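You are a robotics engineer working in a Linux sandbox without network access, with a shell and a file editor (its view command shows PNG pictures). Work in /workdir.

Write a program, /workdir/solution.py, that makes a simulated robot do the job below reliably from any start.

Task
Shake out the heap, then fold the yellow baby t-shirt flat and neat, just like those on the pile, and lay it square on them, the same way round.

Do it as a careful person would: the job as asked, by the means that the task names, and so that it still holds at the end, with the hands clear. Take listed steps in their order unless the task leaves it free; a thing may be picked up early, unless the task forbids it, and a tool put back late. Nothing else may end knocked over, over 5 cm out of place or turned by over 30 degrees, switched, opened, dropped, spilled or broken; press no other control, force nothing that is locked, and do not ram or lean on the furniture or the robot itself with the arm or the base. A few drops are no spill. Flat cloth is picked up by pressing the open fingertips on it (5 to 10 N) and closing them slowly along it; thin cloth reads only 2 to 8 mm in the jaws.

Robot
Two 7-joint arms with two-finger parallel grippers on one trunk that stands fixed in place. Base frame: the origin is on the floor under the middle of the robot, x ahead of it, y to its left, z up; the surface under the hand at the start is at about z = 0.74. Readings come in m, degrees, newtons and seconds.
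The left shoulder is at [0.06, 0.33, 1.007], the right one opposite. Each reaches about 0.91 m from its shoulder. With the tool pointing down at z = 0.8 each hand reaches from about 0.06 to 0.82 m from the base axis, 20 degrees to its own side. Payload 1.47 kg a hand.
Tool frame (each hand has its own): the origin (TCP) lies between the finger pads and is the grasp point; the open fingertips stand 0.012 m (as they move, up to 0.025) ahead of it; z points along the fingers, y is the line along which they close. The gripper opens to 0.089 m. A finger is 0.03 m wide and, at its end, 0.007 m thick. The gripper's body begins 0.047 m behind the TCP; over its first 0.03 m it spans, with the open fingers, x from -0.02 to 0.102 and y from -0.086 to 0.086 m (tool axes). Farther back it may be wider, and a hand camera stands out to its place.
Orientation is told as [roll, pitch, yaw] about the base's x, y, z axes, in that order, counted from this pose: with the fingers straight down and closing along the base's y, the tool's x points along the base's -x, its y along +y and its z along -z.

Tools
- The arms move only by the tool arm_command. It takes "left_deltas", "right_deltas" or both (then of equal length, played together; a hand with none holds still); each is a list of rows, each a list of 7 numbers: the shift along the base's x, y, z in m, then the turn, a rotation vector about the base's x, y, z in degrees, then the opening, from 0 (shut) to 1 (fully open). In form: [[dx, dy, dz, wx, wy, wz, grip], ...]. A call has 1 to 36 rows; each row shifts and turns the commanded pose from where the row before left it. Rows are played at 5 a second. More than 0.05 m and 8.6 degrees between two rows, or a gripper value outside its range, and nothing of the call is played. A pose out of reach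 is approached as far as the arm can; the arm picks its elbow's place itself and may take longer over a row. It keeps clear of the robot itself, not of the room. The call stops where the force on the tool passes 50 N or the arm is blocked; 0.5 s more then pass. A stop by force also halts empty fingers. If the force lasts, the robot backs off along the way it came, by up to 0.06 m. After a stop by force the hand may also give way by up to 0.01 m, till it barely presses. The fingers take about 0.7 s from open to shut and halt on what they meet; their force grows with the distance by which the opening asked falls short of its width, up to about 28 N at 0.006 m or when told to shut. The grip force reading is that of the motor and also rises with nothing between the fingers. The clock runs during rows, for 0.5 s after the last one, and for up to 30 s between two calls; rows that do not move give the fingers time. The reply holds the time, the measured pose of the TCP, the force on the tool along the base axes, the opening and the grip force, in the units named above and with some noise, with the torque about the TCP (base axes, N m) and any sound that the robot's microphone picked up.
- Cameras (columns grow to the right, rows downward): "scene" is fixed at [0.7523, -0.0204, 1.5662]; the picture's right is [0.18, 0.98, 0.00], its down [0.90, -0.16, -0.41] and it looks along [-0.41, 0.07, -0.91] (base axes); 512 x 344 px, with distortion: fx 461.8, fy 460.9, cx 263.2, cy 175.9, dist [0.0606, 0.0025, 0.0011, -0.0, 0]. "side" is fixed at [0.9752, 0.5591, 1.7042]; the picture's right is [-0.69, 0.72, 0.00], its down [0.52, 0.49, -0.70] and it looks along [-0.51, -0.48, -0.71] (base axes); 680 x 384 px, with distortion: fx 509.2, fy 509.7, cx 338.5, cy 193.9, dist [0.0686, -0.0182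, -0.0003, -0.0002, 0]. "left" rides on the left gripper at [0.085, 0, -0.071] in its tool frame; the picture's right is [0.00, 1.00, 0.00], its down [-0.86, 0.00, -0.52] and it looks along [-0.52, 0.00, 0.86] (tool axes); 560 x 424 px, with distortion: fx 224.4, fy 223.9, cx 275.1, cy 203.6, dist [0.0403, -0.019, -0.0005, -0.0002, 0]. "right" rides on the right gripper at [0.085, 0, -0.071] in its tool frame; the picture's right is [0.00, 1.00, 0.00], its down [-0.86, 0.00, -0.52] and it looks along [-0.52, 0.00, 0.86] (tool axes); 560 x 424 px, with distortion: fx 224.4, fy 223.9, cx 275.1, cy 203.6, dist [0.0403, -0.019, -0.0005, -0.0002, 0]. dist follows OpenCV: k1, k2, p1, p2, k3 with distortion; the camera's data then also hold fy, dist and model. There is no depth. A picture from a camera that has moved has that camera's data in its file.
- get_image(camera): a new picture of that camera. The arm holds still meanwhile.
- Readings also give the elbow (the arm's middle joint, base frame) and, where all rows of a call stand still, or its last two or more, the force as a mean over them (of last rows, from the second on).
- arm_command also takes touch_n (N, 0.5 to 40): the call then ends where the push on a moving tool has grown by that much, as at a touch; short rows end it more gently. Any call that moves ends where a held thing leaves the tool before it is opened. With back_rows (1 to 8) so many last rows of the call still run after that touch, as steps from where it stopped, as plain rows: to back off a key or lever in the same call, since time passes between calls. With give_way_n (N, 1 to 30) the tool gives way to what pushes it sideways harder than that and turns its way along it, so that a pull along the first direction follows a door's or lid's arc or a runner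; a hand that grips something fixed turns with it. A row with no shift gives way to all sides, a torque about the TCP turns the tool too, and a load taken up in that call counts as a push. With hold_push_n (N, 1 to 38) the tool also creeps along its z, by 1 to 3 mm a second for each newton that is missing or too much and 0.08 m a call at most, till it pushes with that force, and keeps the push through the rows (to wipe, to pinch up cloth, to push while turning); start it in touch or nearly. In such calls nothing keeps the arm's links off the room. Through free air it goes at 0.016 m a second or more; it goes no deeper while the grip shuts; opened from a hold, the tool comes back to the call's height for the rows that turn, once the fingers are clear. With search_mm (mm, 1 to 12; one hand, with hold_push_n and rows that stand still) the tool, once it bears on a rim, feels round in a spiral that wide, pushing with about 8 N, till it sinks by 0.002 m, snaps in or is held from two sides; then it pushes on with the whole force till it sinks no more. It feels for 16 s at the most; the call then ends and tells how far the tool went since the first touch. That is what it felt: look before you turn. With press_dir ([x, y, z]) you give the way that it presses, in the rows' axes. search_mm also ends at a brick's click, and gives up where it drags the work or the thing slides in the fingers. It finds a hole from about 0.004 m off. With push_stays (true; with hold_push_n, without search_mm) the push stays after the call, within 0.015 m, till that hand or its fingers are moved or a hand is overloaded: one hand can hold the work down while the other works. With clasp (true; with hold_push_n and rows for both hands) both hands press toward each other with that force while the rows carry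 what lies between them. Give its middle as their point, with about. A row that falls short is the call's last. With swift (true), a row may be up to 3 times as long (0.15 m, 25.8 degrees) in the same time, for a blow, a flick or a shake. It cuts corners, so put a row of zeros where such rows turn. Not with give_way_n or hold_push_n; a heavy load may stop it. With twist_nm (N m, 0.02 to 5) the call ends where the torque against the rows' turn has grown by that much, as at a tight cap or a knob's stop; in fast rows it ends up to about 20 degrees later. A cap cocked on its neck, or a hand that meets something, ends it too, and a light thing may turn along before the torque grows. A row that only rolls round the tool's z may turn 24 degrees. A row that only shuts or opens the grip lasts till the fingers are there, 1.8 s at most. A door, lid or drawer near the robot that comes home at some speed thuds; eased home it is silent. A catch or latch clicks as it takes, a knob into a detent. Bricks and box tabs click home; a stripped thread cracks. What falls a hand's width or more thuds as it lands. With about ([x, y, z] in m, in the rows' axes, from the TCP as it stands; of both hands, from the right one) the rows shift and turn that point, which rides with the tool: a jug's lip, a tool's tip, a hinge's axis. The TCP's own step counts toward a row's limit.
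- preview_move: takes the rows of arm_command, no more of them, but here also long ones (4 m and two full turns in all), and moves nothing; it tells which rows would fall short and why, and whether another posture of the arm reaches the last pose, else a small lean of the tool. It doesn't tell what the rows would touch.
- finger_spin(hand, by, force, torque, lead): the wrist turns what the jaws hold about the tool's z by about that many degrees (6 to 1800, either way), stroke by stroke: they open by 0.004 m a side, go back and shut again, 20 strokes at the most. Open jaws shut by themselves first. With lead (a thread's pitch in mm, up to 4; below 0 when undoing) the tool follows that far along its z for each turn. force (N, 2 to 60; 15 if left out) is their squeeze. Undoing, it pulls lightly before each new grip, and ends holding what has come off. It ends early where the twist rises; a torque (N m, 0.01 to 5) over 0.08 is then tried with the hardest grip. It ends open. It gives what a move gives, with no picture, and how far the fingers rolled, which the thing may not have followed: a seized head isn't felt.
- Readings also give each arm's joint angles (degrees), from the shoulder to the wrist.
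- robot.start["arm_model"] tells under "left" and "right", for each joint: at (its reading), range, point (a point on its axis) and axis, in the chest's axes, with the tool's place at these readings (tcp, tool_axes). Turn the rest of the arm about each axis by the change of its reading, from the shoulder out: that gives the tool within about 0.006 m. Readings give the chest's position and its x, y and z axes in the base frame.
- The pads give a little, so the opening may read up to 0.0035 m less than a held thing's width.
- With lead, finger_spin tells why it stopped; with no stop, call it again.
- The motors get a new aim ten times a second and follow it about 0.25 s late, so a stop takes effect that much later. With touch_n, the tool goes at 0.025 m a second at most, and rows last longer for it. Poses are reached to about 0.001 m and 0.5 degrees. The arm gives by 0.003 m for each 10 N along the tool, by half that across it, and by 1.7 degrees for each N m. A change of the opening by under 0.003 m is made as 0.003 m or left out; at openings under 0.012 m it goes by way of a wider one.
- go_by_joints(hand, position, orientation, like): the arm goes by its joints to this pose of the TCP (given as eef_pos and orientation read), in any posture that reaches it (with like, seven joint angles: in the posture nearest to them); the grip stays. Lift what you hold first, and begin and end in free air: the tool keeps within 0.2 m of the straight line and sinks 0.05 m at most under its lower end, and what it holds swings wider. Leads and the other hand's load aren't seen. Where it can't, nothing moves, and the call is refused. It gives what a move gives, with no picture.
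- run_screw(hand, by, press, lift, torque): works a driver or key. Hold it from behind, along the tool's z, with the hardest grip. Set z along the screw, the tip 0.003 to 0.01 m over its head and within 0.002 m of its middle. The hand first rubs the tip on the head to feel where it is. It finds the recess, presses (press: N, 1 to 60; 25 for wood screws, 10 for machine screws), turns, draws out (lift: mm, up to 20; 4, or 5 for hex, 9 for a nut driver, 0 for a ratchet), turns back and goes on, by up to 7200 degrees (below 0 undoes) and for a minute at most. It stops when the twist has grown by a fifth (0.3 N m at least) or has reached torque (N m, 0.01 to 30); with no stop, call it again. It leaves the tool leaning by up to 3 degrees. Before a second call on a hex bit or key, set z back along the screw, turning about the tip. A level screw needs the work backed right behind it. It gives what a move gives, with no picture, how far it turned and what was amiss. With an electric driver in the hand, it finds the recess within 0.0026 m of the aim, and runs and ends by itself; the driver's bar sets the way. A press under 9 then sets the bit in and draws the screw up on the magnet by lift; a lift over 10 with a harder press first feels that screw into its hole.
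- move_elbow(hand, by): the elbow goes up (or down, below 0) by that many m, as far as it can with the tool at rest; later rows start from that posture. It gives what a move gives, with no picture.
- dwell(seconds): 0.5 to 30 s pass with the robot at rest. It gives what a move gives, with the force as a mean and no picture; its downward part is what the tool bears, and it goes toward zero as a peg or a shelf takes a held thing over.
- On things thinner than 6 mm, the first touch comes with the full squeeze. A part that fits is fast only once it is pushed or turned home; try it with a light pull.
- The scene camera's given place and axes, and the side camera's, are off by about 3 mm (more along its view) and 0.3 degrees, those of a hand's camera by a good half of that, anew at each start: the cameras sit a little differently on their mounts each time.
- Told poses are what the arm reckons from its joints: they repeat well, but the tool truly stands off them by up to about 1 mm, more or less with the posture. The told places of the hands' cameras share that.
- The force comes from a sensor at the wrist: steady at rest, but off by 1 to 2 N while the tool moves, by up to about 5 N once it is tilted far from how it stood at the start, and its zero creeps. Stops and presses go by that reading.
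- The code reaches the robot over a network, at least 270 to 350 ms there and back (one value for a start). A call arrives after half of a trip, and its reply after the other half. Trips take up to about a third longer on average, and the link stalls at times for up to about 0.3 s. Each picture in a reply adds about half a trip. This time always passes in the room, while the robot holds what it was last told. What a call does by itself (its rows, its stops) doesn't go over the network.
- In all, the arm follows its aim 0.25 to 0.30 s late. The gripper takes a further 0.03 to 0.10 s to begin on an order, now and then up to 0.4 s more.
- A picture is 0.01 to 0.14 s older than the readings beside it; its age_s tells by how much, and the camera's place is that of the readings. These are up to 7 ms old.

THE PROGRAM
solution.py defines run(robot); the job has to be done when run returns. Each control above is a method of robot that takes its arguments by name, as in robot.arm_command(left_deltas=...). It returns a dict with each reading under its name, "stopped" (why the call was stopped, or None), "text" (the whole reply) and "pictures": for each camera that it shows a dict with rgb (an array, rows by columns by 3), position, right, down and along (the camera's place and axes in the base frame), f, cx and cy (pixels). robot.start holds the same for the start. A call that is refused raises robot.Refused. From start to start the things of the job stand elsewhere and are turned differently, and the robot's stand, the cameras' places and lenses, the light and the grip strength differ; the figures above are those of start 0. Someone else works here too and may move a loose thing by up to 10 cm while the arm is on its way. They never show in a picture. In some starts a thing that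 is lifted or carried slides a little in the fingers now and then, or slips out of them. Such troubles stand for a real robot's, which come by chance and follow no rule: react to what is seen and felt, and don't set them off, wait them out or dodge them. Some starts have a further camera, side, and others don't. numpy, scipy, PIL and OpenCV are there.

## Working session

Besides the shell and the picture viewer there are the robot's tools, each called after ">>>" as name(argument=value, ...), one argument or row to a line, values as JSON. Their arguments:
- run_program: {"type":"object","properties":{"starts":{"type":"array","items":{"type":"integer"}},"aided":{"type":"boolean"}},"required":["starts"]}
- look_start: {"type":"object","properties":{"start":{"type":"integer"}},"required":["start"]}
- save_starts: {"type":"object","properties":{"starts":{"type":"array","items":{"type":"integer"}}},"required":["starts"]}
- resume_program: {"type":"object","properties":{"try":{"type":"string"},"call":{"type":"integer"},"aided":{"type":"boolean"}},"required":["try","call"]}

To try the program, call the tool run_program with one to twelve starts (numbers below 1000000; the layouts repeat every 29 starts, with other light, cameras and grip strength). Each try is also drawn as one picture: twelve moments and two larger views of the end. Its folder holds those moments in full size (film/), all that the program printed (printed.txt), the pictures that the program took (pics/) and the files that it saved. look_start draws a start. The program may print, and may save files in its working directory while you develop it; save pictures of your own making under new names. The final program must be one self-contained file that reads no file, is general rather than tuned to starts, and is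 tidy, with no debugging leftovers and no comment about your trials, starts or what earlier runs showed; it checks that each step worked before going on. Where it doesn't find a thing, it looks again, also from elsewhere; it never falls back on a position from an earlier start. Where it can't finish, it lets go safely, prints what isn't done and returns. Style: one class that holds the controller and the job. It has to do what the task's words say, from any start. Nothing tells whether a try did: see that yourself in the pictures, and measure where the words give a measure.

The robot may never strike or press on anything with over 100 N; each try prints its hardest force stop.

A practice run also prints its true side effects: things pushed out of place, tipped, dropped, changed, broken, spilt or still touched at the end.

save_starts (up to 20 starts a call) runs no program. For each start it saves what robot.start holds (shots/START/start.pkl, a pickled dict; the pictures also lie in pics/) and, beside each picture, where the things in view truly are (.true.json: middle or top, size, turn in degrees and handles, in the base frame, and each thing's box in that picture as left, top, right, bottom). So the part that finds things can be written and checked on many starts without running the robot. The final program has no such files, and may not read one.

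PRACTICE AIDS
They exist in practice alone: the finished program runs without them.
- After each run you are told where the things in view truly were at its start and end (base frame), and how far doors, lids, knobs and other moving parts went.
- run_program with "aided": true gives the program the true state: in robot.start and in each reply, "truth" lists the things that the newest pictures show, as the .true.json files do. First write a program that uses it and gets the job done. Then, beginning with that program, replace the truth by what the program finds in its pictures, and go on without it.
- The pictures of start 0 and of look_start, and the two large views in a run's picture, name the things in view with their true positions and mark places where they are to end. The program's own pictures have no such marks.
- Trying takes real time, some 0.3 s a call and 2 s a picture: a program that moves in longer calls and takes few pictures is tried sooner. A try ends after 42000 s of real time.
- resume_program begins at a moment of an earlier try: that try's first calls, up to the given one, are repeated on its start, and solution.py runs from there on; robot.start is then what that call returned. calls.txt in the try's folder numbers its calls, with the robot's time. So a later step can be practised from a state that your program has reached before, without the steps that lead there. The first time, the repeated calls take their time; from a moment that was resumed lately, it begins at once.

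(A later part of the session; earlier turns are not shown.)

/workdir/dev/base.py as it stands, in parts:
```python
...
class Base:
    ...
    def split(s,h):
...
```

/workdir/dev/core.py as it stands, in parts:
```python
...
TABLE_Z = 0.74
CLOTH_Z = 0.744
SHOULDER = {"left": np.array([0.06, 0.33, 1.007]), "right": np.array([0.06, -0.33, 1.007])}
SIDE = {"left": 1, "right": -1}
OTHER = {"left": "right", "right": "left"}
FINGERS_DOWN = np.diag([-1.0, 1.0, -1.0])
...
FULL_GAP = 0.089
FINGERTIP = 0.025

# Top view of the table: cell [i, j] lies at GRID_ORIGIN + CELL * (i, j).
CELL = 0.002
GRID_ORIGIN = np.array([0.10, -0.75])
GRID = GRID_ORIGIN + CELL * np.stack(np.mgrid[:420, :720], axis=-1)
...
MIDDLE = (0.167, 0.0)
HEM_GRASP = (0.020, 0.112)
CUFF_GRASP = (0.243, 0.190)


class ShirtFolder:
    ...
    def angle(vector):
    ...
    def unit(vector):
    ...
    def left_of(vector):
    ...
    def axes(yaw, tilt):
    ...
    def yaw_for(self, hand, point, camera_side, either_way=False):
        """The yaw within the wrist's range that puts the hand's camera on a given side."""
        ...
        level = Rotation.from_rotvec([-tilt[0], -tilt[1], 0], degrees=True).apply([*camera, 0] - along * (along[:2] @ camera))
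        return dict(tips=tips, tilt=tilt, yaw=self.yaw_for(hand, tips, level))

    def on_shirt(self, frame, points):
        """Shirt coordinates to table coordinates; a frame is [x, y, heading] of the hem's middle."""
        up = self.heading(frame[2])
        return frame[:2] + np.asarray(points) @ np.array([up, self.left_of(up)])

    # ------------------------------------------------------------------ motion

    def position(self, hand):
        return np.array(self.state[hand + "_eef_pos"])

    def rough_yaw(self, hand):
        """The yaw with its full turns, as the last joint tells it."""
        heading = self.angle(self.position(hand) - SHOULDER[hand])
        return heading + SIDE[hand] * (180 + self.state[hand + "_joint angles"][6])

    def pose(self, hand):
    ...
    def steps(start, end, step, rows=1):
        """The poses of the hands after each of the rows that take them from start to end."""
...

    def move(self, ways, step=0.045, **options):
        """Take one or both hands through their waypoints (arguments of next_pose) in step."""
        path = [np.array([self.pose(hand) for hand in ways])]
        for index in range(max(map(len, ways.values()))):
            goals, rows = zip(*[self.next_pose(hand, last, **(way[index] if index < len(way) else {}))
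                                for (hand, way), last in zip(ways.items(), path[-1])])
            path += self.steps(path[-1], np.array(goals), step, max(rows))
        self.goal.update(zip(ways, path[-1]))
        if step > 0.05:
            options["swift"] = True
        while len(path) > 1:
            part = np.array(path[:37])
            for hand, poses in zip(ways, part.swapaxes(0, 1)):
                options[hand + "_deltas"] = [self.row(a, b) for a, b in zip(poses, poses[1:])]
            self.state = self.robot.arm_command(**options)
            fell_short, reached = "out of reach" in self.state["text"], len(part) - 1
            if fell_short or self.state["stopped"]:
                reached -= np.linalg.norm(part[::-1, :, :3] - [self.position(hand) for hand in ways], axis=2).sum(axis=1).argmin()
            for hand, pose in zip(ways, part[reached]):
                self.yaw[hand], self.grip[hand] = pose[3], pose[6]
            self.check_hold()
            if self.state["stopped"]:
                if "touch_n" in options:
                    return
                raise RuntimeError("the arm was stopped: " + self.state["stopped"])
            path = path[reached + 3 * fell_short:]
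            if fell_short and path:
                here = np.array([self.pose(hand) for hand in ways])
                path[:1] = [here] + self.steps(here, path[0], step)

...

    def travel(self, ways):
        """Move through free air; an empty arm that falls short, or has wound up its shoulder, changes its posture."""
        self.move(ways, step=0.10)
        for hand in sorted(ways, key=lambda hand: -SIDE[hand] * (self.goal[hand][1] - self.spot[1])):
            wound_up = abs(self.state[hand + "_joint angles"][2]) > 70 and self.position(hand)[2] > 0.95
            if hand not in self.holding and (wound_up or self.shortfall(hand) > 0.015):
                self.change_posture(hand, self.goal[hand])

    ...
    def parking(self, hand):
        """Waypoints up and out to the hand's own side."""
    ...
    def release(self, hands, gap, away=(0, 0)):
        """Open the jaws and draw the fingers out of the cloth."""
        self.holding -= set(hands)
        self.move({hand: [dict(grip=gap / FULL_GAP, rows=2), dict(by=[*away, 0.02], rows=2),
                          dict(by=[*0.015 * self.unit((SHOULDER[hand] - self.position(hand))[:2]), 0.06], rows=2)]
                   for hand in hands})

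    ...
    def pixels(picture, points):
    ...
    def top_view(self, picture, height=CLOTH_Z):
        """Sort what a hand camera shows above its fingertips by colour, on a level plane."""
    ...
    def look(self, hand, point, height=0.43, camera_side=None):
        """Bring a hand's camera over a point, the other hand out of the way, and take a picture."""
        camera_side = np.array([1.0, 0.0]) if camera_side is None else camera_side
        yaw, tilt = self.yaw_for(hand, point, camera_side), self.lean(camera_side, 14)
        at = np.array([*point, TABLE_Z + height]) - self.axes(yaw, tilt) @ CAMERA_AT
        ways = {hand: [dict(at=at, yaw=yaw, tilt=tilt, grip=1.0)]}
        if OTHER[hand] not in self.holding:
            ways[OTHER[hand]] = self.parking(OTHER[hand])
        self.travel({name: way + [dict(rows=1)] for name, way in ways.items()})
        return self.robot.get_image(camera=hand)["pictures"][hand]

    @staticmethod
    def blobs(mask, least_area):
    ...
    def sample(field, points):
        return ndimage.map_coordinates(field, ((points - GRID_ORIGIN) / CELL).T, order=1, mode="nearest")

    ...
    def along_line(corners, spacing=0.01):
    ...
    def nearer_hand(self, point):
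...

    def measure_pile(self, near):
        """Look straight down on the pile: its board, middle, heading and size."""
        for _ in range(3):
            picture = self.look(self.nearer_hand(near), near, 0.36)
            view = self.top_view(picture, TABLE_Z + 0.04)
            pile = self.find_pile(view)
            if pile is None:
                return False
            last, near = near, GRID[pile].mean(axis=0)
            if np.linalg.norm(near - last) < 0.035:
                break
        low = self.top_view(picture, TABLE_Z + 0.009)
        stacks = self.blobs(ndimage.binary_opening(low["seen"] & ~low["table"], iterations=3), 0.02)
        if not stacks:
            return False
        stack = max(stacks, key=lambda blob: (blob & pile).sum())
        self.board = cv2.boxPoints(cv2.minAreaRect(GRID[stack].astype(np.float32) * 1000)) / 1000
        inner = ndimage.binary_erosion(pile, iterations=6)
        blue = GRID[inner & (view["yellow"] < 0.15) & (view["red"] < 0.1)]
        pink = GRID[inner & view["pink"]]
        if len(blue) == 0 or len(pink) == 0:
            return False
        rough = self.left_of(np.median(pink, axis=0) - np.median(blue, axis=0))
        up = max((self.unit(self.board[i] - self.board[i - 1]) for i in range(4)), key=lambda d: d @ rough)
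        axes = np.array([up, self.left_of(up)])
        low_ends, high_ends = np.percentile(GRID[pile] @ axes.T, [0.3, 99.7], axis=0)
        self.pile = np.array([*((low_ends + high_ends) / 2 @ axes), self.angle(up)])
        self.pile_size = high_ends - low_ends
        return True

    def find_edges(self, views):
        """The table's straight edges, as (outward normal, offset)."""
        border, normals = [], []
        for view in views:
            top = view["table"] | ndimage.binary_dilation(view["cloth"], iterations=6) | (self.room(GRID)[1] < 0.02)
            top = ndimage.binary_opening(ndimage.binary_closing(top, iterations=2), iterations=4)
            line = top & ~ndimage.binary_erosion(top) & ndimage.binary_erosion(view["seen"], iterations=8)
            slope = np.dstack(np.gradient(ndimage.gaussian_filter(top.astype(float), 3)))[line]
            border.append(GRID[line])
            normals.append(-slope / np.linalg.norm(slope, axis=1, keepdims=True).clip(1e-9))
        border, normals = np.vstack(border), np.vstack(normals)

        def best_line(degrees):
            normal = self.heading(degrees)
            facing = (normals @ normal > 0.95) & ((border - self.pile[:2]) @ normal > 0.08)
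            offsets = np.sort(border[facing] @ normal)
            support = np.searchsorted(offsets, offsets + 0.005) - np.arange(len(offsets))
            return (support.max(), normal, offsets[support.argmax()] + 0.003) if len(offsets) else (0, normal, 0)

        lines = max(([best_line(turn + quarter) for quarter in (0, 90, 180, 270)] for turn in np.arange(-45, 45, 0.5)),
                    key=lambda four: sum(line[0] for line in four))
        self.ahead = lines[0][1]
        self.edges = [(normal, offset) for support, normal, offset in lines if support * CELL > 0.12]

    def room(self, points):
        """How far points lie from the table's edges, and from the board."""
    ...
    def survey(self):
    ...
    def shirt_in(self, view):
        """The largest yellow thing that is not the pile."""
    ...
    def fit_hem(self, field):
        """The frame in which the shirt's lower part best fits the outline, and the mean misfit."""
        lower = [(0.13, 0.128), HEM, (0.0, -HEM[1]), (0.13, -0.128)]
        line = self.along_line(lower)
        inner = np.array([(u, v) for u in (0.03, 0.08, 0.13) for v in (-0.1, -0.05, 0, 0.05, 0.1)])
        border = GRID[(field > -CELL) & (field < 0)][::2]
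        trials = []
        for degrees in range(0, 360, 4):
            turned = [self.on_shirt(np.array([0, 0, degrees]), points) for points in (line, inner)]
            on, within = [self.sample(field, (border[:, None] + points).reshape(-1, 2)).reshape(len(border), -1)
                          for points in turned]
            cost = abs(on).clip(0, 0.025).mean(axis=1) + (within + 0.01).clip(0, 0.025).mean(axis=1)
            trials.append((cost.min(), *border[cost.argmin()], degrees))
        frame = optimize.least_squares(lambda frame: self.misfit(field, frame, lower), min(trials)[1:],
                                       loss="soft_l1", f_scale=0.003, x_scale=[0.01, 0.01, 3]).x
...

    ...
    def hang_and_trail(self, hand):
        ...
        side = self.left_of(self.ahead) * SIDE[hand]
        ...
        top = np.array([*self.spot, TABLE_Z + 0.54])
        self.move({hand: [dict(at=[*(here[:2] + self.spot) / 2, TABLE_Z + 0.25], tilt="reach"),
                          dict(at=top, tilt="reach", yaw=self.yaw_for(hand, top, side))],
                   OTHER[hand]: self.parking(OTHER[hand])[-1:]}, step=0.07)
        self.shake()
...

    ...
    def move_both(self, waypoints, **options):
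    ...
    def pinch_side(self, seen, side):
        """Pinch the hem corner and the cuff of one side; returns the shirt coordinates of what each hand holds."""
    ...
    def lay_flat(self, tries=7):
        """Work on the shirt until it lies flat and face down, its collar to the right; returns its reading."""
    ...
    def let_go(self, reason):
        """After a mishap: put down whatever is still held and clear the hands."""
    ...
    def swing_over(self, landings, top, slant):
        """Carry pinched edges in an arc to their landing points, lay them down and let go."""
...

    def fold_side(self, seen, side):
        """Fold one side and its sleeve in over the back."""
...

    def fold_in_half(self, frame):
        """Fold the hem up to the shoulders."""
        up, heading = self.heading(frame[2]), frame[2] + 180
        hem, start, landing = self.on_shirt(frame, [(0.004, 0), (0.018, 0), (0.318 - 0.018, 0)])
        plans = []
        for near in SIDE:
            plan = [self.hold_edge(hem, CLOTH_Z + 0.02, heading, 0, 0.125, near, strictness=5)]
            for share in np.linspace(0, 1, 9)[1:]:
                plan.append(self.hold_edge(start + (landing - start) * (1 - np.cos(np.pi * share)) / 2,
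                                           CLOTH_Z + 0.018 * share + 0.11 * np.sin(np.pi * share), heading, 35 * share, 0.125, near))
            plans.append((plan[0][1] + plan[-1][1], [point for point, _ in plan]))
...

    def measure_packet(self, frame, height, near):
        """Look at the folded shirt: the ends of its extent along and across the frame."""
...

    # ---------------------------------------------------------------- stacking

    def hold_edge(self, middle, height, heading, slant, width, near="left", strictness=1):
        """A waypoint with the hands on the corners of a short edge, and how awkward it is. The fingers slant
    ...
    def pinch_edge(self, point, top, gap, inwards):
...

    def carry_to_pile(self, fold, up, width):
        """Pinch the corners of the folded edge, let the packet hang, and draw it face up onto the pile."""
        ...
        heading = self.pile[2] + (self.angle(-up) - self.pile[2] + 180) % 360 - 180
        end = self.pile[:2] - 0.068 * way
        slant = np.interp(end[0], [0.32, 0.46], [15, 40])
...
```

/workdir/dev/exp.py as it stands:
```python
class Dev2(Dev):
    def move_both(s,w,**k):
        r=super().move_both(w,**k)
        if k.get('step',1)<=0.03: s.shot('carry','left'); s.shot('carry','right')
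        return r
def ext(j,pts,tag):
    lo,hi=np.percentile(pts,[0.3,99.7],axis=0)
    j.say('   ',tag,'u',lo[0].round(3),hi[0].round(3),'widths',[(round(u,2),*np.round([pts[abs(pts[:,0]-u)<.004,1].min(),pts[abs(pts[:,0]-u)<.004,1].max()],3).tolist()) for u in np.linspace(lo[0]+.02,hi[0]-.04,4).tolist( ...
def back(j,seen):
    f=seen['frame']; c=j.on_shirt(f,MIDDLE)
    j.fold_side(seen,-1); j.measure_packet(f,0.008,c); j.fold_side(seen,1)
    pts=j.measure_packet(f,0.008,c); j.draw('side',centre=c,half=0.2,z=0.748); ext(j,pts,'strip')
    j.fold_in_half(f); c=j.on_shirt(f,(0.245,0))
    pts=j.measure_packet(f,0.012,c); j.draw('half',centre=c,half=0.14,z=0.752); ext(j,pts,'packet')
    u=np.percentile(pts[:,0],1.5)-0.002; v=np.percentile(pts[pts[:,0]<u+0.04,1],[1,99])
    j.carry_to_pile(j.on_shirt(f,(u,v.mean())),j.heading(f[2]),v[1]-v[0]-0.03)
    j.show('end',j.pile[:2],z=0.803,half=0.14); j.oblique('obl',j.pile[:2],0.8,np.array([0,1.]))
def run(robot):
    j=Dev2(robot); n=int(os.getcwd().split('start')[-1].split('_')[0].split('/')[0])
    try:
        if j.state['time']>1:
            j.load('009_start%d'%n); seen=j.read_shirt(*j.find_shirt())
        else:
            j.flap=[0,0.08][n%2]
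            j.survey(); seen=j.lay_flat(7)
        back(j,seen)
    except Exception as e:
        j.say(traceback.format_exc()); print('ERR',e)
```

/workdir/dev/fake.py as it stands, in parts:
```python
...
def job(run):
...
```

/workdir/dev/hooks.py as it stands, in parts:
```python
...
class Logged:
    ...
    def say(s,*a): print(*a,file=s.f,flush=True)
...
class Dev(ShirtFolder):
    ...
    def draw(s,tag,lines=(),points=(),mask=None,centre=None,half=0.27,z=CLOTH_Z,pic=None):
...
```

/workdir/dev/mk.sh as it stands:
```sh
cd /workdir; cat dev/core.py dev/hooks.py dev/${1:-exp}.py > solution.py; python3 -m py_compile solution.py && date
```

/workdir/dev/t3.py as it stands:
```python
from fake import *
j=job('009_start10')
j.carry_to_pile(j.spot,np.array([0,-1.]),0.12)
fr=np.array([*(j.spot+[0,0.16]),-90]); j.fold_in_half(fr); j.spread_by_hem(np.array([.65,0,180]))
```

View /workdir/viz/a.jpg

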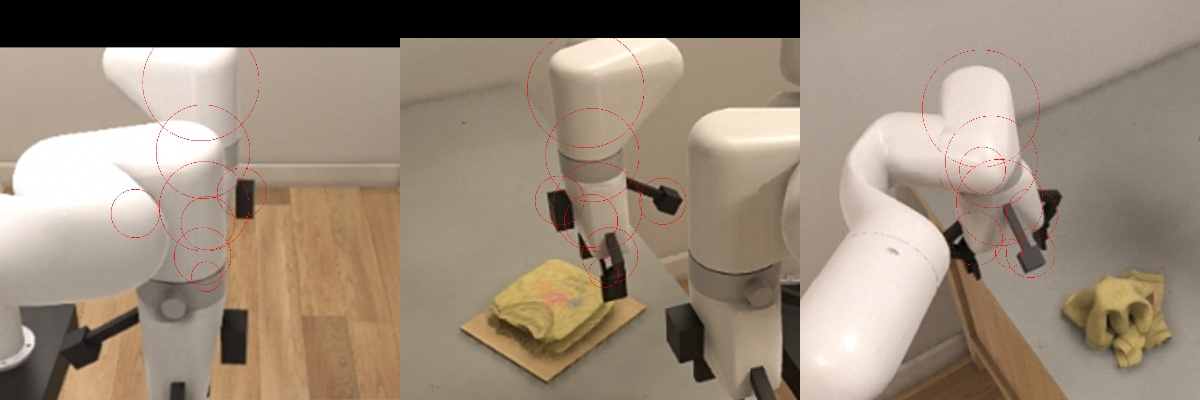

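```bash
cd /workdir; python3 - <<'E'
s=open('dev/core.py').read()
s=s.replace('''FINGERTIP = 0.025
''','''FINGERTIP = 0.025
# Balls (x, y, z, radius in the tool's frame) that cover fingers, body, camera and wrist.
HAND_BALLS = np.array([(0, 0, 0.01, 0.018), (0, 0.04, -0.04, 0.03), (0, -0.04, -0.04, 0.03), (0, 0, -0.09, 0.042),
                       (0.085, 0, -0.078, 0.02), (-0.045, 0, -0.11, 0.022), (0, 0, -0.16, 0.045), (0, 0, -0.24, 0.055)])
''')
s=s.replace('''    def move(self, ways, step=0.045, **options):
        """Take one or both hands through their waypoints (arguments of next_pose) in step."""
        path = [np.array([self.pose(hand) for hand in ways])]
''','''    def plan(self, ways, step):
        path = [np.array([self.pose(hand) for hand in ways])]
''')
s=s.replace('''            path += self.steps(path[-1], np.array(goals), step, max(rows))
        self.goal.update''','''            path += self.steps(path[-1], np.array(goals), step, max(rows))
        return path

    def clearance(self, ways):
        """The gap between the two hands, all along the way."""
        poses, gaps = {hand: self.pose(hand) for hand in SIDE}, []
        for moment in self.plan(ways, 0.02):
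            poses.update(zip(ways, moment))
            left, right = (pose[:3] + HAND_BALLS[:, :3] @ self.axes(pose[3], pose[4:6]).T for pose in poses.values())
            gaps.append((np.linalg.norm(left[:, None] - right, axis=2) - HAND_BALLS[:, 3:] - HAND_BALLS[:, 3]).min())
        return np.array(gaps)

    def move(self, ways, step=0.045, **options):
        """Take one or both hands through their waypoints (arguments of next_pose) in step."""
        gaps = self.clearance(ways)
        if gaps.min() < min(0, gaps[0] - 0.003):
            raise RuntimeError("the hands would meet")
        path = self.plan(ways, step)
        self.goal.update''')
s=s.replace('''    def travel(self, ways):
        """Move through free air; an empty arm that falls short, or has wound up its shoulder, changes its posture."""
        self.move(ways, step=0.10)
''','''    def in_turn(self, ways):
        """The ways timed so that the hands keep clear of each other: together, one after the other, or roundabout."""
        def timings(ways):
            yield ways
            for first in ways if len(ways) == 2 else ():
                yield {first: ways[first], OTHER[first]: [{}] * len(ways[first]) + ways[OTHER[first]]}

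        def after(first, then):
            count = max(map(len, first.values()))
            return {hand: (first[hand] + [{}] * count)[:count] + then[hand] for hand in then}

        options = list(timings(ways))
        if not self.holding and len(ways) == 2:
            apart = self.unit((self.position("left") - self.position("right")) * [1, 1, 0])
            parting = {hand: [dict(by=0.025 * side * apart)] for hand, side in SIDE.items()}
            options += [after(parting, timing) for timing in timings(ways)]
            options += [after(out, timing) for out in timings({hand: self.parking(hand) for hand in SIDE})
                        for timing in timings(ways)]
        margins = []
        for option in options:
            gaps = self.clearance(option)
            margins.append(gaps.min())
            if gaps.min() > min(0.03, gaps[0] - 0.002, gaps[-1] - 0.002):
                break
        return options[np.argmax(margins)]

    def travel(self, ways, step=0.10):
        """Move through free air; an empty arm that falls short, or has wound up its shoulder, changes its posture."""
        self.move(self.in_turn(ways), step)
''')
s=s.replace('''        self.move({hand: [dict(at=[*(here[:2] + self.spot) / 2, TABLE_Z + 0.25], tilt="reach"),
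                          dict(at=top, tilt="reach", yaw=self.yaw_for(hand, top, side))],
                   OTHER[hand]: self.parking(OTHER[hand])[-1:]}, step=0.07)''','''        self.travel({hand: [dict(at=[*(here[:2] + self.spot) / 2, TABLE_Z + 0.25], tilt="reach"),
                            dict(at=top, tilt="reach", yaw=self.yaw_for(hand, top, side))],
                     OTHER[hand]: self.parking(OTHER[hand])[-1:]}, step=0.07)''')
s=s.replace('''dict(by=[*0.015 * self.unit((SHOULDER[hand] - self.position(hand))[:2]), 0.06], rows=2)]
                   for hand in hands})''','''dict(by=[-0.012, 0, 0.06], rows=2)] for hand in hands})''')
s=s.replace("end = self.pile[:2] - 0.068 * way","end = self.pile[:2] - 0.055 * way")
open('dev/core.py','w').write(s)
E
cd dev; time python3 t3.py | head -12 | tail -3; cd ..; python3 - <<'E'
import cv2,glob,numpy as np
d='/workdir/runs/019_start22/'
ims=[cv2.imread(glob.glob(d+p)[-1]) for p in ('v*half*','v*end*','v*obl*')]
ims[2]=ims[2][:240,130:400]
cv2.imwrite('/workdir/viz/a.jpg',np.hstack([cv2.resize(i,(int(500*i.shape[1]/i.shape[0]),500),interpolation=cv2.INTER_CUBIC) for i in ims]),[1,88])
E
```

```text
l [ 0.504 -0.143  0.782] [-33.  15. 170.] r [ 0.642 -0.144  0.782] [ -35.  -10. -173.] 17
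l [ 0.492 -0.158  0.862] [-33.  15. 170.] r [ 0.63  -0.159  0.862] [ -35.  -10. -173.] 6
l [0.636 0.108 0.841] [  0.   0. -90.] r [ 0.636 -0.108  0.841] [-0.  0. 90.] 14
real	0m0.459s
user	0m0.622s
sys	0m0.038s
```

View /workdir/viz/a.jpg

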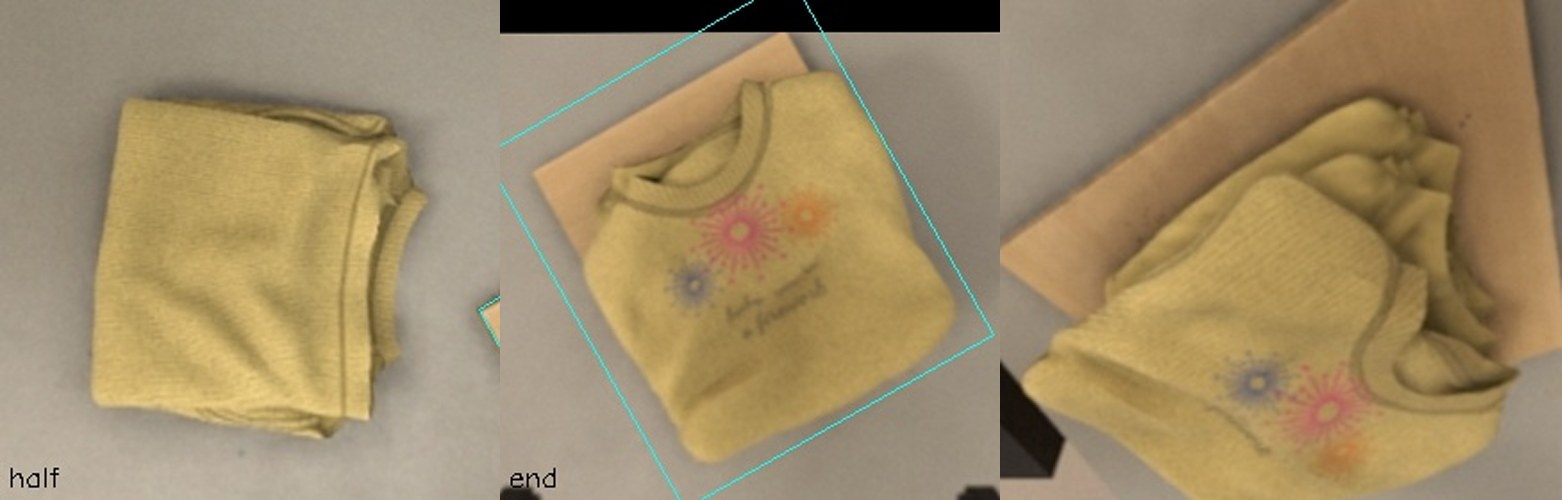

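```bash
cd /workdir; python3 - <<'E'
s=open('dev/core.py').read()
a=s.index('    def fold_side(self'); b=s.index('    def fold_in_half(self')
s=s[:a]+'''    def fold_side(self, seen, side, line):
        """Fold one side and its sleeve in over the back, at a distance from the shirt's middle."""
        held = self.pinch_side(seen, side)
        lines = {"left": line - 0.001, "right": line + 0.006}
        self.swing_over({hand: self.on_shirt(seen["frame"], (u, 2 * lines[hand] * side - v))
                         for hand, (u, v) in held.items()}, CLOTH_Z + 0.012, 45)

'''+s[b:]
a=s.index('    def measure_packet(self'); b=s.index('    # ---------------------------------------------------------------- stacking')
s=s[:a]+'''    def look_at_fold(self, frame, middle, height):
        """The cloth as it lies after a fold: its mask, and its points in shirt coordinates."""
        near = self.on_shirt(frame, (middle, 0))
        shirt = self.shirt_in(self.top_view(self.look(self.nearer_hand(near), near, 0.38), TABLE_Z + height))
        if shirt is None:
            raise RuntimeError("the shirt is not where it was folded")
        return shirt, self.in_frame(frame, GRID[shirt])

    @staticmethod
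    def side_edges(points, first, last):
        """Where the right and the left edge lie, at places along the shirt."""
        slices = [points[abs(points[:, 0] - u) < 0.004, 1] for u in np.arange(first, last, 0.01)]
        if min(map(len, slices)) == 0:
            raise RuntimeError("the shirt has bunched up")
        return np.array([(v.min(), v.max()) for v in slices]).T

    def fold(self, seen):
        """Fold the sides in and the hem up; returns the folded edge's middle, the way to the collar and the width."""
        frame, line = seen["frame"], 0.081
        for side in (-1, 1):
            self.fold_side(seen, side, line)
            seen["shirt"], points = self.look_at_fold(frame, MIDDLE[0], 0.006)
            right, left = self.side_edges(points, 0.025, 0.285)
            if abs((left if side > 0 else -right) - 0.081).max() > 0.022:
                raise RuntimeError("a side is not folded straight")
            line = np.clip(0.162 + np.median(right), 0.076, 0.086)
        if abs(left - right - PACKET[1]).max() > 0.024:
            raise RuntimeError("the shirt is not folded to its width")
        self.fold_in_half(frame, (left[0] + right[0]) / 2, (left[-1] + right[-1]) / 2, left[0] - right[0])
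        _, points = self.look_at_fold(frame, 0.245, 0.012)
        low, high = np.percentile(points, [0.5, 99.5], axis=0)
        if abs(high - low - PACKET).max() > 0.024 or len(points) * CELL ** 2 < 0.8 * np.prod(high - low):
            raise RuntimeError("the folded shirt is not square")
        right, left = np.median(self.side_edges(points, low[0] + 0.02, low[0] + 0.05), axis=1) + [0.015, -0.015]
        corners = self.on_shirt(frame, [(points[abs(points[:, 1] - v) < 0.006, 0].min(), v) for v in (right, left)])
        return corners.mean(axis=0), self.left_of(self.unit(corners[0] - corners[1])), left - right

'''+s[b:]
s=s.replace('''    def fold_in_half(self, frame):
        """Fold the hem up to the shoulders."""
        up, heading = self.heading(frame[2]), frame[2] + 180
        hem, start, landing = self.on_shirt(frame, [(0.004, 0), (0.018, 0), (0.318 - 0.018, 0)])
''','''    def fold_in_half(self, frame, hem_middle, top_middle, width):
        """Fold the hem up to the shoulders."""
        up, heading, width = self.heading(frame[2]), frame[2] + 180, max(width - 0.032, 0.12)
        hem, start, landing = self.on_shirt(frame, [(0.006, hem_middle), (0.02, hem_middle), (0.3, top_middle)])
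''').replace("heading, 0, 0.125, near","heading, 0, width, near").replace("35 * share, 0.125, near","35 * share, width, near")
s=s.replace('''HEM_GRASP = (0.020, 0.112)
CUFF_GRASP = (0.243, 0.190)
''','''PACKET = np.array([0.176, 0.163])
''')
s=s.replace('''    # ------------------------------------------------------------------ motion
''','''    def in_frame(self, frame, points):
        up = self.heading(frame[2])
        return (points - frame[:2]) @ np.array([up, self.left_of(up)]).T

    # ------------------------------------------------------------------ motion
''')
s=s.replace('''    def find_edges(self, views):
''','''    def locate_board(self, picture):
        """The pile's frame in which the board's outline best parts wood from table, and how well it does."""
        view = self.top_view(picture, TABLE_Z + 0.009)
        wood, table = (ndimage.gaussian_filter(view[name].astype(np.float32), 1.5) for name in ("wood", "table"))
        outline = self.along_line(self.in_frame(self.pile, np.vstack([self.board, self.board[:1]])), 0.012)

        def best(frame, shifts, turns):
            shifts = np.stack(np.meshgrid(shifts, shifts), axis=-1).reshape(-1, 1, 2)
            trials = []
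            for turn in turns:
                inside, outside = ((shifts + self.on_shirt(frame + [0, 0, turn], outline * scale)).reshape(-1, 2)
                                   for scale in (0.95, 1.03))
                fit = (self.sample(wood, inside) * self.sample(table, outside)).reshape(len(shifts), -1).mean(axis=1)
                trials.append((fit.max(), frame + [*shifts[fit.argmax(), 0], turn]))
            return max(trials, key=lambda trial: trial[0])

        _, frame = best(self.pile, np.arange(-0.115, 0.116, 0.005), range(-30, 31, 3))
        return best(frame, np.arange(-0.005, 0.0051, 0.001), np.arange(-3, 3.1, 0.5))

    def follow_pile(self, picture, least=0.0):
        """Take note if the board has moved since the pile was measured."""
        fit, frame = self.locate_board(picture)
        board = self.on_shirt(frame, self.in_frame(self.pile, self.board))
        if fit > 0.3 and np.linalg.norm(board - self.board, axis=1).max() > least:
            self.pile, self.board = frame, board

    def find_edges(self, views):
''')
a=s.index('    def carry_to_pile(self')
s=s[:a]+'''    def over_pile(self):
        """The places (middle, height, heading, slant) of the folded edge that draw the hanging packet onto the pile."""
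        way = self.heading(self.pile[2])
        end = self.pile[:2] - 0.056 * way
        slant = np.interp(end[0], [0.32, 0.46], [15, 40])
        return [(end + ahead * way, PILE_Z + height, self.pile[2], slant * share)
                for ahead, height, share in ((0.15, 0.19, 0), (0.15, 0.155, 0), (0.11, 0.12, 0.2), (0.06, 0.07, 0.5),
                                             (0.02, 0.035, 0.9), (0, 0.02, 1))]

    def carry_to_pile(self, fold, up, width):
        """Pinch the corners of the folded edge, let the packet hang, and draw it face up onto the pile."""
        self.follow_pile(self.look("right", self.pile[:2], 0.36))
        heading = self.pile[2] + (self.angle(-up) - self.pile[2] + 180) % 360 - 180
        width = max(width, 0.12)
        grasp, _ = self.hold_edge(fold + 0.012 * up, CLOTH_Z + 0.02, heading, 0, width, strictness=5)
        self.pinch_edge(grasp, CLOTH_Z + 0.008, 0.05, 0.5 * up)
        over, height = self.over_pile()[0][:2]
        way = [(fold + ahead * up, TABLE_Z + rise, heading - turn, 0)
               for ahead, rise, turn in ((0.05, 0.09, 3), (0.11, 0.16, 12), (0.14, 0.23, 30))]
        way += [(way[-1][0] * (1 - share) + over * share, height, np.interp(share, [0, 0.7], [heading - 30, self.pile[2]]), 0)
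                for share in np.linspace(0, 1, 7)[1:]]
        self.move_both([self.hold_edge(*place, width)[0] for place in way], step=0.03)
        self.follow_pile(self.picture("right"), 0.015)
        self.move_both([self.hold_edge(*place, width)[0] for place in self.over_pile()], step=0.02)
        self.release(SIDE, 0.03, -0.03 * self.heading(self.pile[2]))

    def check_stack(self):
        """The shirt's outline keeps to the pile's, and its print lies as it should."""
        picture = self.look("right", self.pile[:2], 0.36)
        self.follow_pile(picture)
        view = self.top_view(picture, PILE_Z + 0.01)
        on_board = self.room(GRID)[1] < 0
        stack = max(self.blobs(view["cloth"], 0.01), key=lambda blob: (blob & on_board).sum(), default=None)
        flowers = None if stack is None else self.find_print(view, stack)
        if flowers is None:
            raise RuntimeError("the shirt's front does not show on the pile")
        points, pink = self.in_frame(self.pile, GRID[stack]), self.in_frame(self.pile, flowers[0])
        beyond = abs(np.percentile(points, [0.3, 99.7], axis=0)) - PACKET / 2
        self.verdict = beyond, pink, self.angle(flowers[1]) - self.pile[2]
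        if beyond.max() > 0.022:
            raise RuntimeError("the shirt does not lie square on the pile")

    # --------------------------------------------------------------------- job

    def run(self):
        undone = "the shirt is not shaken out, folded or on the pile"
        while self.state["time"] < TIME_LIMIT and undone:
            try:
                if not self.edges:
                    self.survey()
                self.carry_to_pile(*self.fold(self.lay_flat()))
                self.check_stack()
                undone = None
            except (RuntimeError, self.robot.Refused) as mishap:
                self.let_go(mishap)
        self.travel({hand: self.parking(hand) for hand in SIDE})
        print("Not done: " + undone if undone else "The shirt lies folded on the pile.")
'''
s=s.replace("CLOTH_Z = 0.744\n","CLOTH_Z = 0.744\nPILE_Z = 0.789\nTIME_LIMIT = 1200\n")
s=s.replace('''        return self.robot.get_image(camera=hand)["pictures"][hand]
''','''        return self.picture(hand)

    def picture(self, hand):
        return self.robot.get_image(camera=hand)["pictures"][hand]
''')
s=s.replace('''        inner = ndimage.binary_erosion(pile, iterations=6)
        blue = GRID[inner & (view["yellow"] < 0.15) & (view["red"] < 0.1)]
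        pink = GRID[inner & view["pink"]]
        if len(blue) == 0 or len(pink) == 0:
            return False
        rough = self.left_of(np.median(pink, axis=0) - np.median(blue, axis=0))
''','''        flowers = self.find_print(view, pile)
        if flowers is None:
            return False
        rough = flowers[1]
''')
s=s.replace('''    def measure_pile(self, near):
''','''    def find_print(self, view, cloth):
        """Where the pink flower is, and the way to the collar: the blue flower is on its left."""
        inner = ndimage.binary_erosion(cloth, iterations=6)
        blue = GRID[inner & (view["yellow"] < 0.15) & (view["red"] < 0.1)]
        pink = GRID[inner & view["pink"]]
        if len(blue) == 0 or len(pink) == 0:
            return None
        return np.median(pink, axis=0), self.left_of(np.median(pink, axis=0) - np.median(blue, axis=0))

    def measure_pile(self, near):
''')
open('dev/core.py','w').write(s)
open('dev/exp.py','w').write('''class Dev2(Dev):
    def look_at_fold(s,frame,middle,height):
        shirt,pts=super().look_at_fold(frame,middle,height)
        lo,hi=np.percentile(pts,[0.5,99.5],axis=0)
        s.draw('fold',centre=s.on_shirt(frame,(middle,0)),half=0.22,z=TABLE_Z+height)
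        s.say('    fold u',lo[0].round(3),hi[0].round(3),'size',(hi-lo).round(3),'fill %.2f'%(len(pts)*CELL**2/np.prod(hi-lo)),'widths',[np.round([pts[abs(pts[:,0]-u)<.004,1].min(),pts[abs(pts[:,0]-u)<.004,1].max()],3).tolist() for u in np.linspace(lo[0]+.02,hi[0]-.04,4)])
        return shirt,pts
    def locate_board(s,p):
        fit,f=super().locate_board(p); s.say('    board fit %.2f'%fit,(f-s.pile).round(3))
        if s.holding: cv2.imwrite('v%03d_hang.jpg'%s.robot.n,p['rgb'][:,:,::-1])
        return fit,f
    def check_stack(s):
        try: super().check_stack()
        finally:
            s.say('    verdict',*[np.round(x,3).tolist() for x in getattr(s,'verdict',[])])
            s.draw('end',[s.on_shirt(s.pile,np.array([[1,1],[1,-1],[-1,-1],[-1,1]])*PACKET/2)],centre=s.pile[:2],half=0.15,z=PILE_Z+0.01)
            s.say('    truth',[t for t in s.robot.truth or [] if t['name'].startswith('yellow')])
def run(robot):
    j=Dev2(robot); n=int(os.getcwd().split('start')[-1].split('_')[0].split('/')[0])
    try:
        if j.state['time']>1:
            import glob
            j.load(sorted(os.path.basename(os.path.dirname(f)) for f in glob.glob('/workdir/runs/*_start%d/survey.pkl'%n))[-1])
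        else:
            j.flap=[0,0.08][n%2]
            j.survey()
        j.carry_to_pile(*j.fold(j.lay_flat(8)))
        j.check_stack()
    except Exception as e:
        j.say(traceback.format_exc()); print('ERR',e)
''')
E
cat > dev/t10.py <<'E'
from fake import *
import json,glob,time
def load(f):
    d=json.load(open(f[:-4]+'.json')); p={k:(np.array(v) if isinstance(v,list) else v) for k,v in d.items()}; p['rgb']=cv2.imread(f)[:,:,::-1]; return p
if __name__=='__main__':
  for run,ref in (('019_start22','009_start22'),('016_start9','009_start9')):
    j=job(ref)
    for f in sorted(glob.glob('/workdir/runs/%s/pics/*right.png'%run))[-4:]:
        p=load(f); t=time.time(); fit,fr=j.locate_board(p); print(f[-13:],round(fit,2),(fr-j.pile).round(3),round(time.time()-t,1))
    p=load(sorted(glob.glob('/workdir/runs/%s/pics/*right.png'%run))[-2]); j.look=lambda *a:p
    try: j.check_stack()
    except RuntimeError as e: print(e)
    print(j.verdict,j.pile,np.linalg.norm(np.diff(j.board,axis=0),axis=1))
E
cd dev; python3 t10.py
```

```text
145_right.png 0.45 [ 0.004 -0.002 -0.5  ] 0.3
149_right.png 0.27 [ 0.002 -0.007  0.5  ] 0.3
152_right.png 0.24 [-0.001  0.    -0.5  ] 0.3
154_right.png 0.38 [-0.001 -0.001  0.   ] 0.3
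(array([[ 0.01295644,  0.01153312],
       [-0.0100175 ,  0.0064958 ]]), array([ 0.01386151, -0.00049337]), np.float64(21.34578688098241)) [ 0.38569936 -0.25840929 29.56035423] [0.19975078 0.2291954  0.19975075]
147_right.png 0.38 [ 0.003 -0.003  0.   ] 0.3
150_right.png 0.21 [ 0.004 -0.007  1.5  ] 0.3
153_right.png 0.25 [0. 0. 0.] 0.3
155_right.png 0.34 [-0.002 -0.001  0.   ] 0.3
(array([[0.00346561, 0.00977198],
       [0.01152187, 0.01611294]]), array([0.04659375, 0.02695719]), np.float64(26.185218140793452)) [ 0.55061335 -0.34946773 31.80939865] [0.20203874 0.23198633 0.20203876]
```

```bash
cd /workdir/dev; grep -h -A12 'display board' ../shots/9/pics/*scene.true.json | tr -d ' \n' | cut -c1-600; cat > t11.py <<'E'
from t10 import *
j=job('009_start22'); ims=[]
for f in sorted(glob.glob('/workdir/runs/019_start22/pics/*right.png'))[-4:-1:2]:
    p=load(f); v=j.top_view(p,TABLE_Z+0.009)
    u,w=j.pixels(p,np.dstack([GRID,np.full(GRID.shape[:2],0.749)])); rgb=cv2.remap(np.ascontiguousarray(p['rgb'][:,:,::-1]),u.astype('f4'),w.astype('f4'),1)
    m=(np.dstack([v['table'],v['cloth'],v['wood']])*200).astype('u1')
    c=((j.pile[:2]-GRID_ORIGIN)/CELL).astype(int)
    for im in (rgb,m):
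        im=cv2.resize(im[c[0]-90:c[0]+90,c[1]-90:c[1]+90],None,fx=2,fy=2)
        cv2.polylines(im,[(((j.board-GRID_ORIGIN)/CELL-c+90)*2)[:,::-1].astype('i4')],True,(255,255,255),1); ims.append(im)
cv2.imwrite('/workdir/viz/a.jpg',np.hstack(ims))
E
python3 t11.py
```

```text
{"time_s":0.0,"things":[{"name":"yellowbabyt-shirt","centre":[0.559,0.063,0.762],"corners":[[0.486,0.107,0.759],[0.492,-0.022,0.744],[0.629,-0.022,0.749],[0.588,0.141,0.755]],"top_z":0.808,"own_corners":[[0.536,0.014,0.742],[0.501,0.072,0.742],[0.527,0.109,0.741],[0.632,-0.01,0.741]],"lies_open":0.28,"neck":[0.55,0.092,0.77],"box":[199,110,305,215]},{"name":"foldedbabyt-shirt","centre":[0.553,-0.352,0.779],"size":[0.163,0.178,0.02],"yaw":-57.0,"tilt":0,"foot_top_z":[0.769,0.789],"box":[426,91,509,139]},{"name":"foldedbabyt-shirt","centre":[0.557,-0.341,0.759],"size":[0.163,0.178,0.02],"yaw":-5
```

View /workdir/viz/a.jpg

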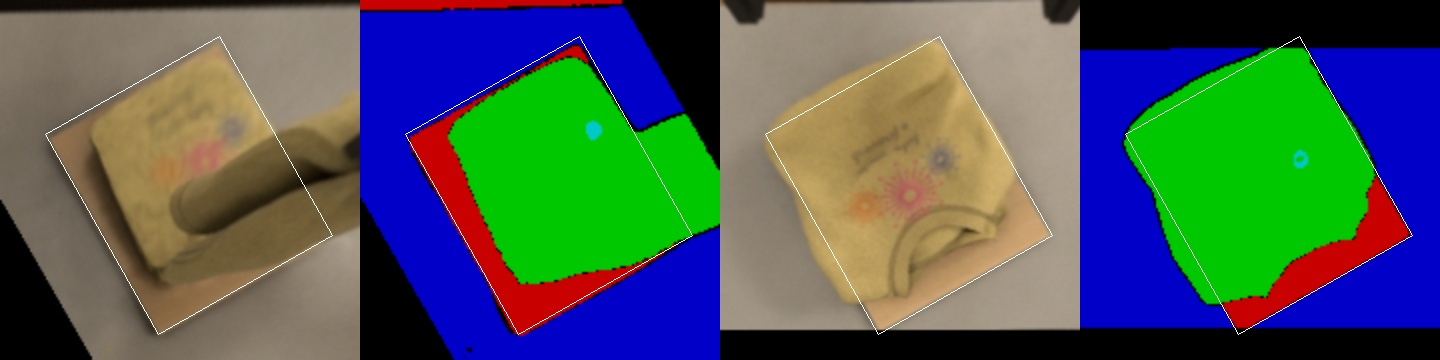

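```bash
cd /workdir; python3 - <<'E'
s=open('dev/core.py').read()
s=s.replace('''        wood, table = (ndimage.gaussian_filter(view[name].astype(np.float32), 1.5) for name in ("wood", "table"))
''','''        rings = [(ndimage.gaussian_filter(view[name].astype(np.float32), 1.5), scale)
                 for name, scale in (("cloth", 0.5), ("wood", 0.95), ("table", 1.03))]
''')
s=s.replace('''                inside, outside = ((shifts + self.on_shirt(frame + [0, 0, turn], outline * scale)).reshape(-1, 2)
                                   for scale in (0.95, 1.03))
                fit = (self.sample(wood, inside) * self.sample(table, outside)).reshape(len(shifts), -1).mean(axis=1)
''','''                cloth, wood, table = (self.sample(field, shifts + self.on_shirt(frame + [0, 0, turn], outline * scale))
                                      for field, scale in rings)
                fit = (wood * table).mean(axis=1) * cloth.mean(axis=1)
''')
s=s.replace("((points - GRID_ORIGIN) / CELL).T, order=1","np.moveaxis((points - GRID_ORIGIN) / CELL, -1, 0), order=1")
s=s.replace('''            on, within = [self.sample(field, (border[:, None] + points).reshape(-1, 2)).reshape(len(border), -1)
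                          for points in turned]''','''            on, within = [self.sample(field, border[:, None] + points) for points in turned]''')
s=s.replace("if fit > 0.3 and","if fit > 0.2 and")
s=s.replace('self.look("right", self.pile[:2], 0.36)','self.look("right", self.pile[:2], 0.42)').replace("near, 0.36)","near, 0.42)")
open('dev/core.py','w').write(s)
E
cd dev; python3 t10.py | grep png; sh mk.sh
```

```text
145_right.png 0.45 [ 0.004 -0.002 -0.5  ] 0.4
149_right.png 0.14 [ 0.003 -0.007  0.5  ] 0.4
152_right.png 0.24 [-0.001  0.    -0.5  ] 0.4
154_right.png 0.38 [-0.001 -0.001  0.   ] 0.4
147_right.png 0.38 [ 0.003 -0.003  0.   ] 0.4
150_right.png 0.13 [ 0.004 -0.006  1.   ] 0.4
153_right.png 0.25 [0. 0. 0.] 0.4
155_right.png 0.34 [-0.002 -0.001  0.   ] 0.4
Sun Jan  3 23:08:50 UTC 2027
```

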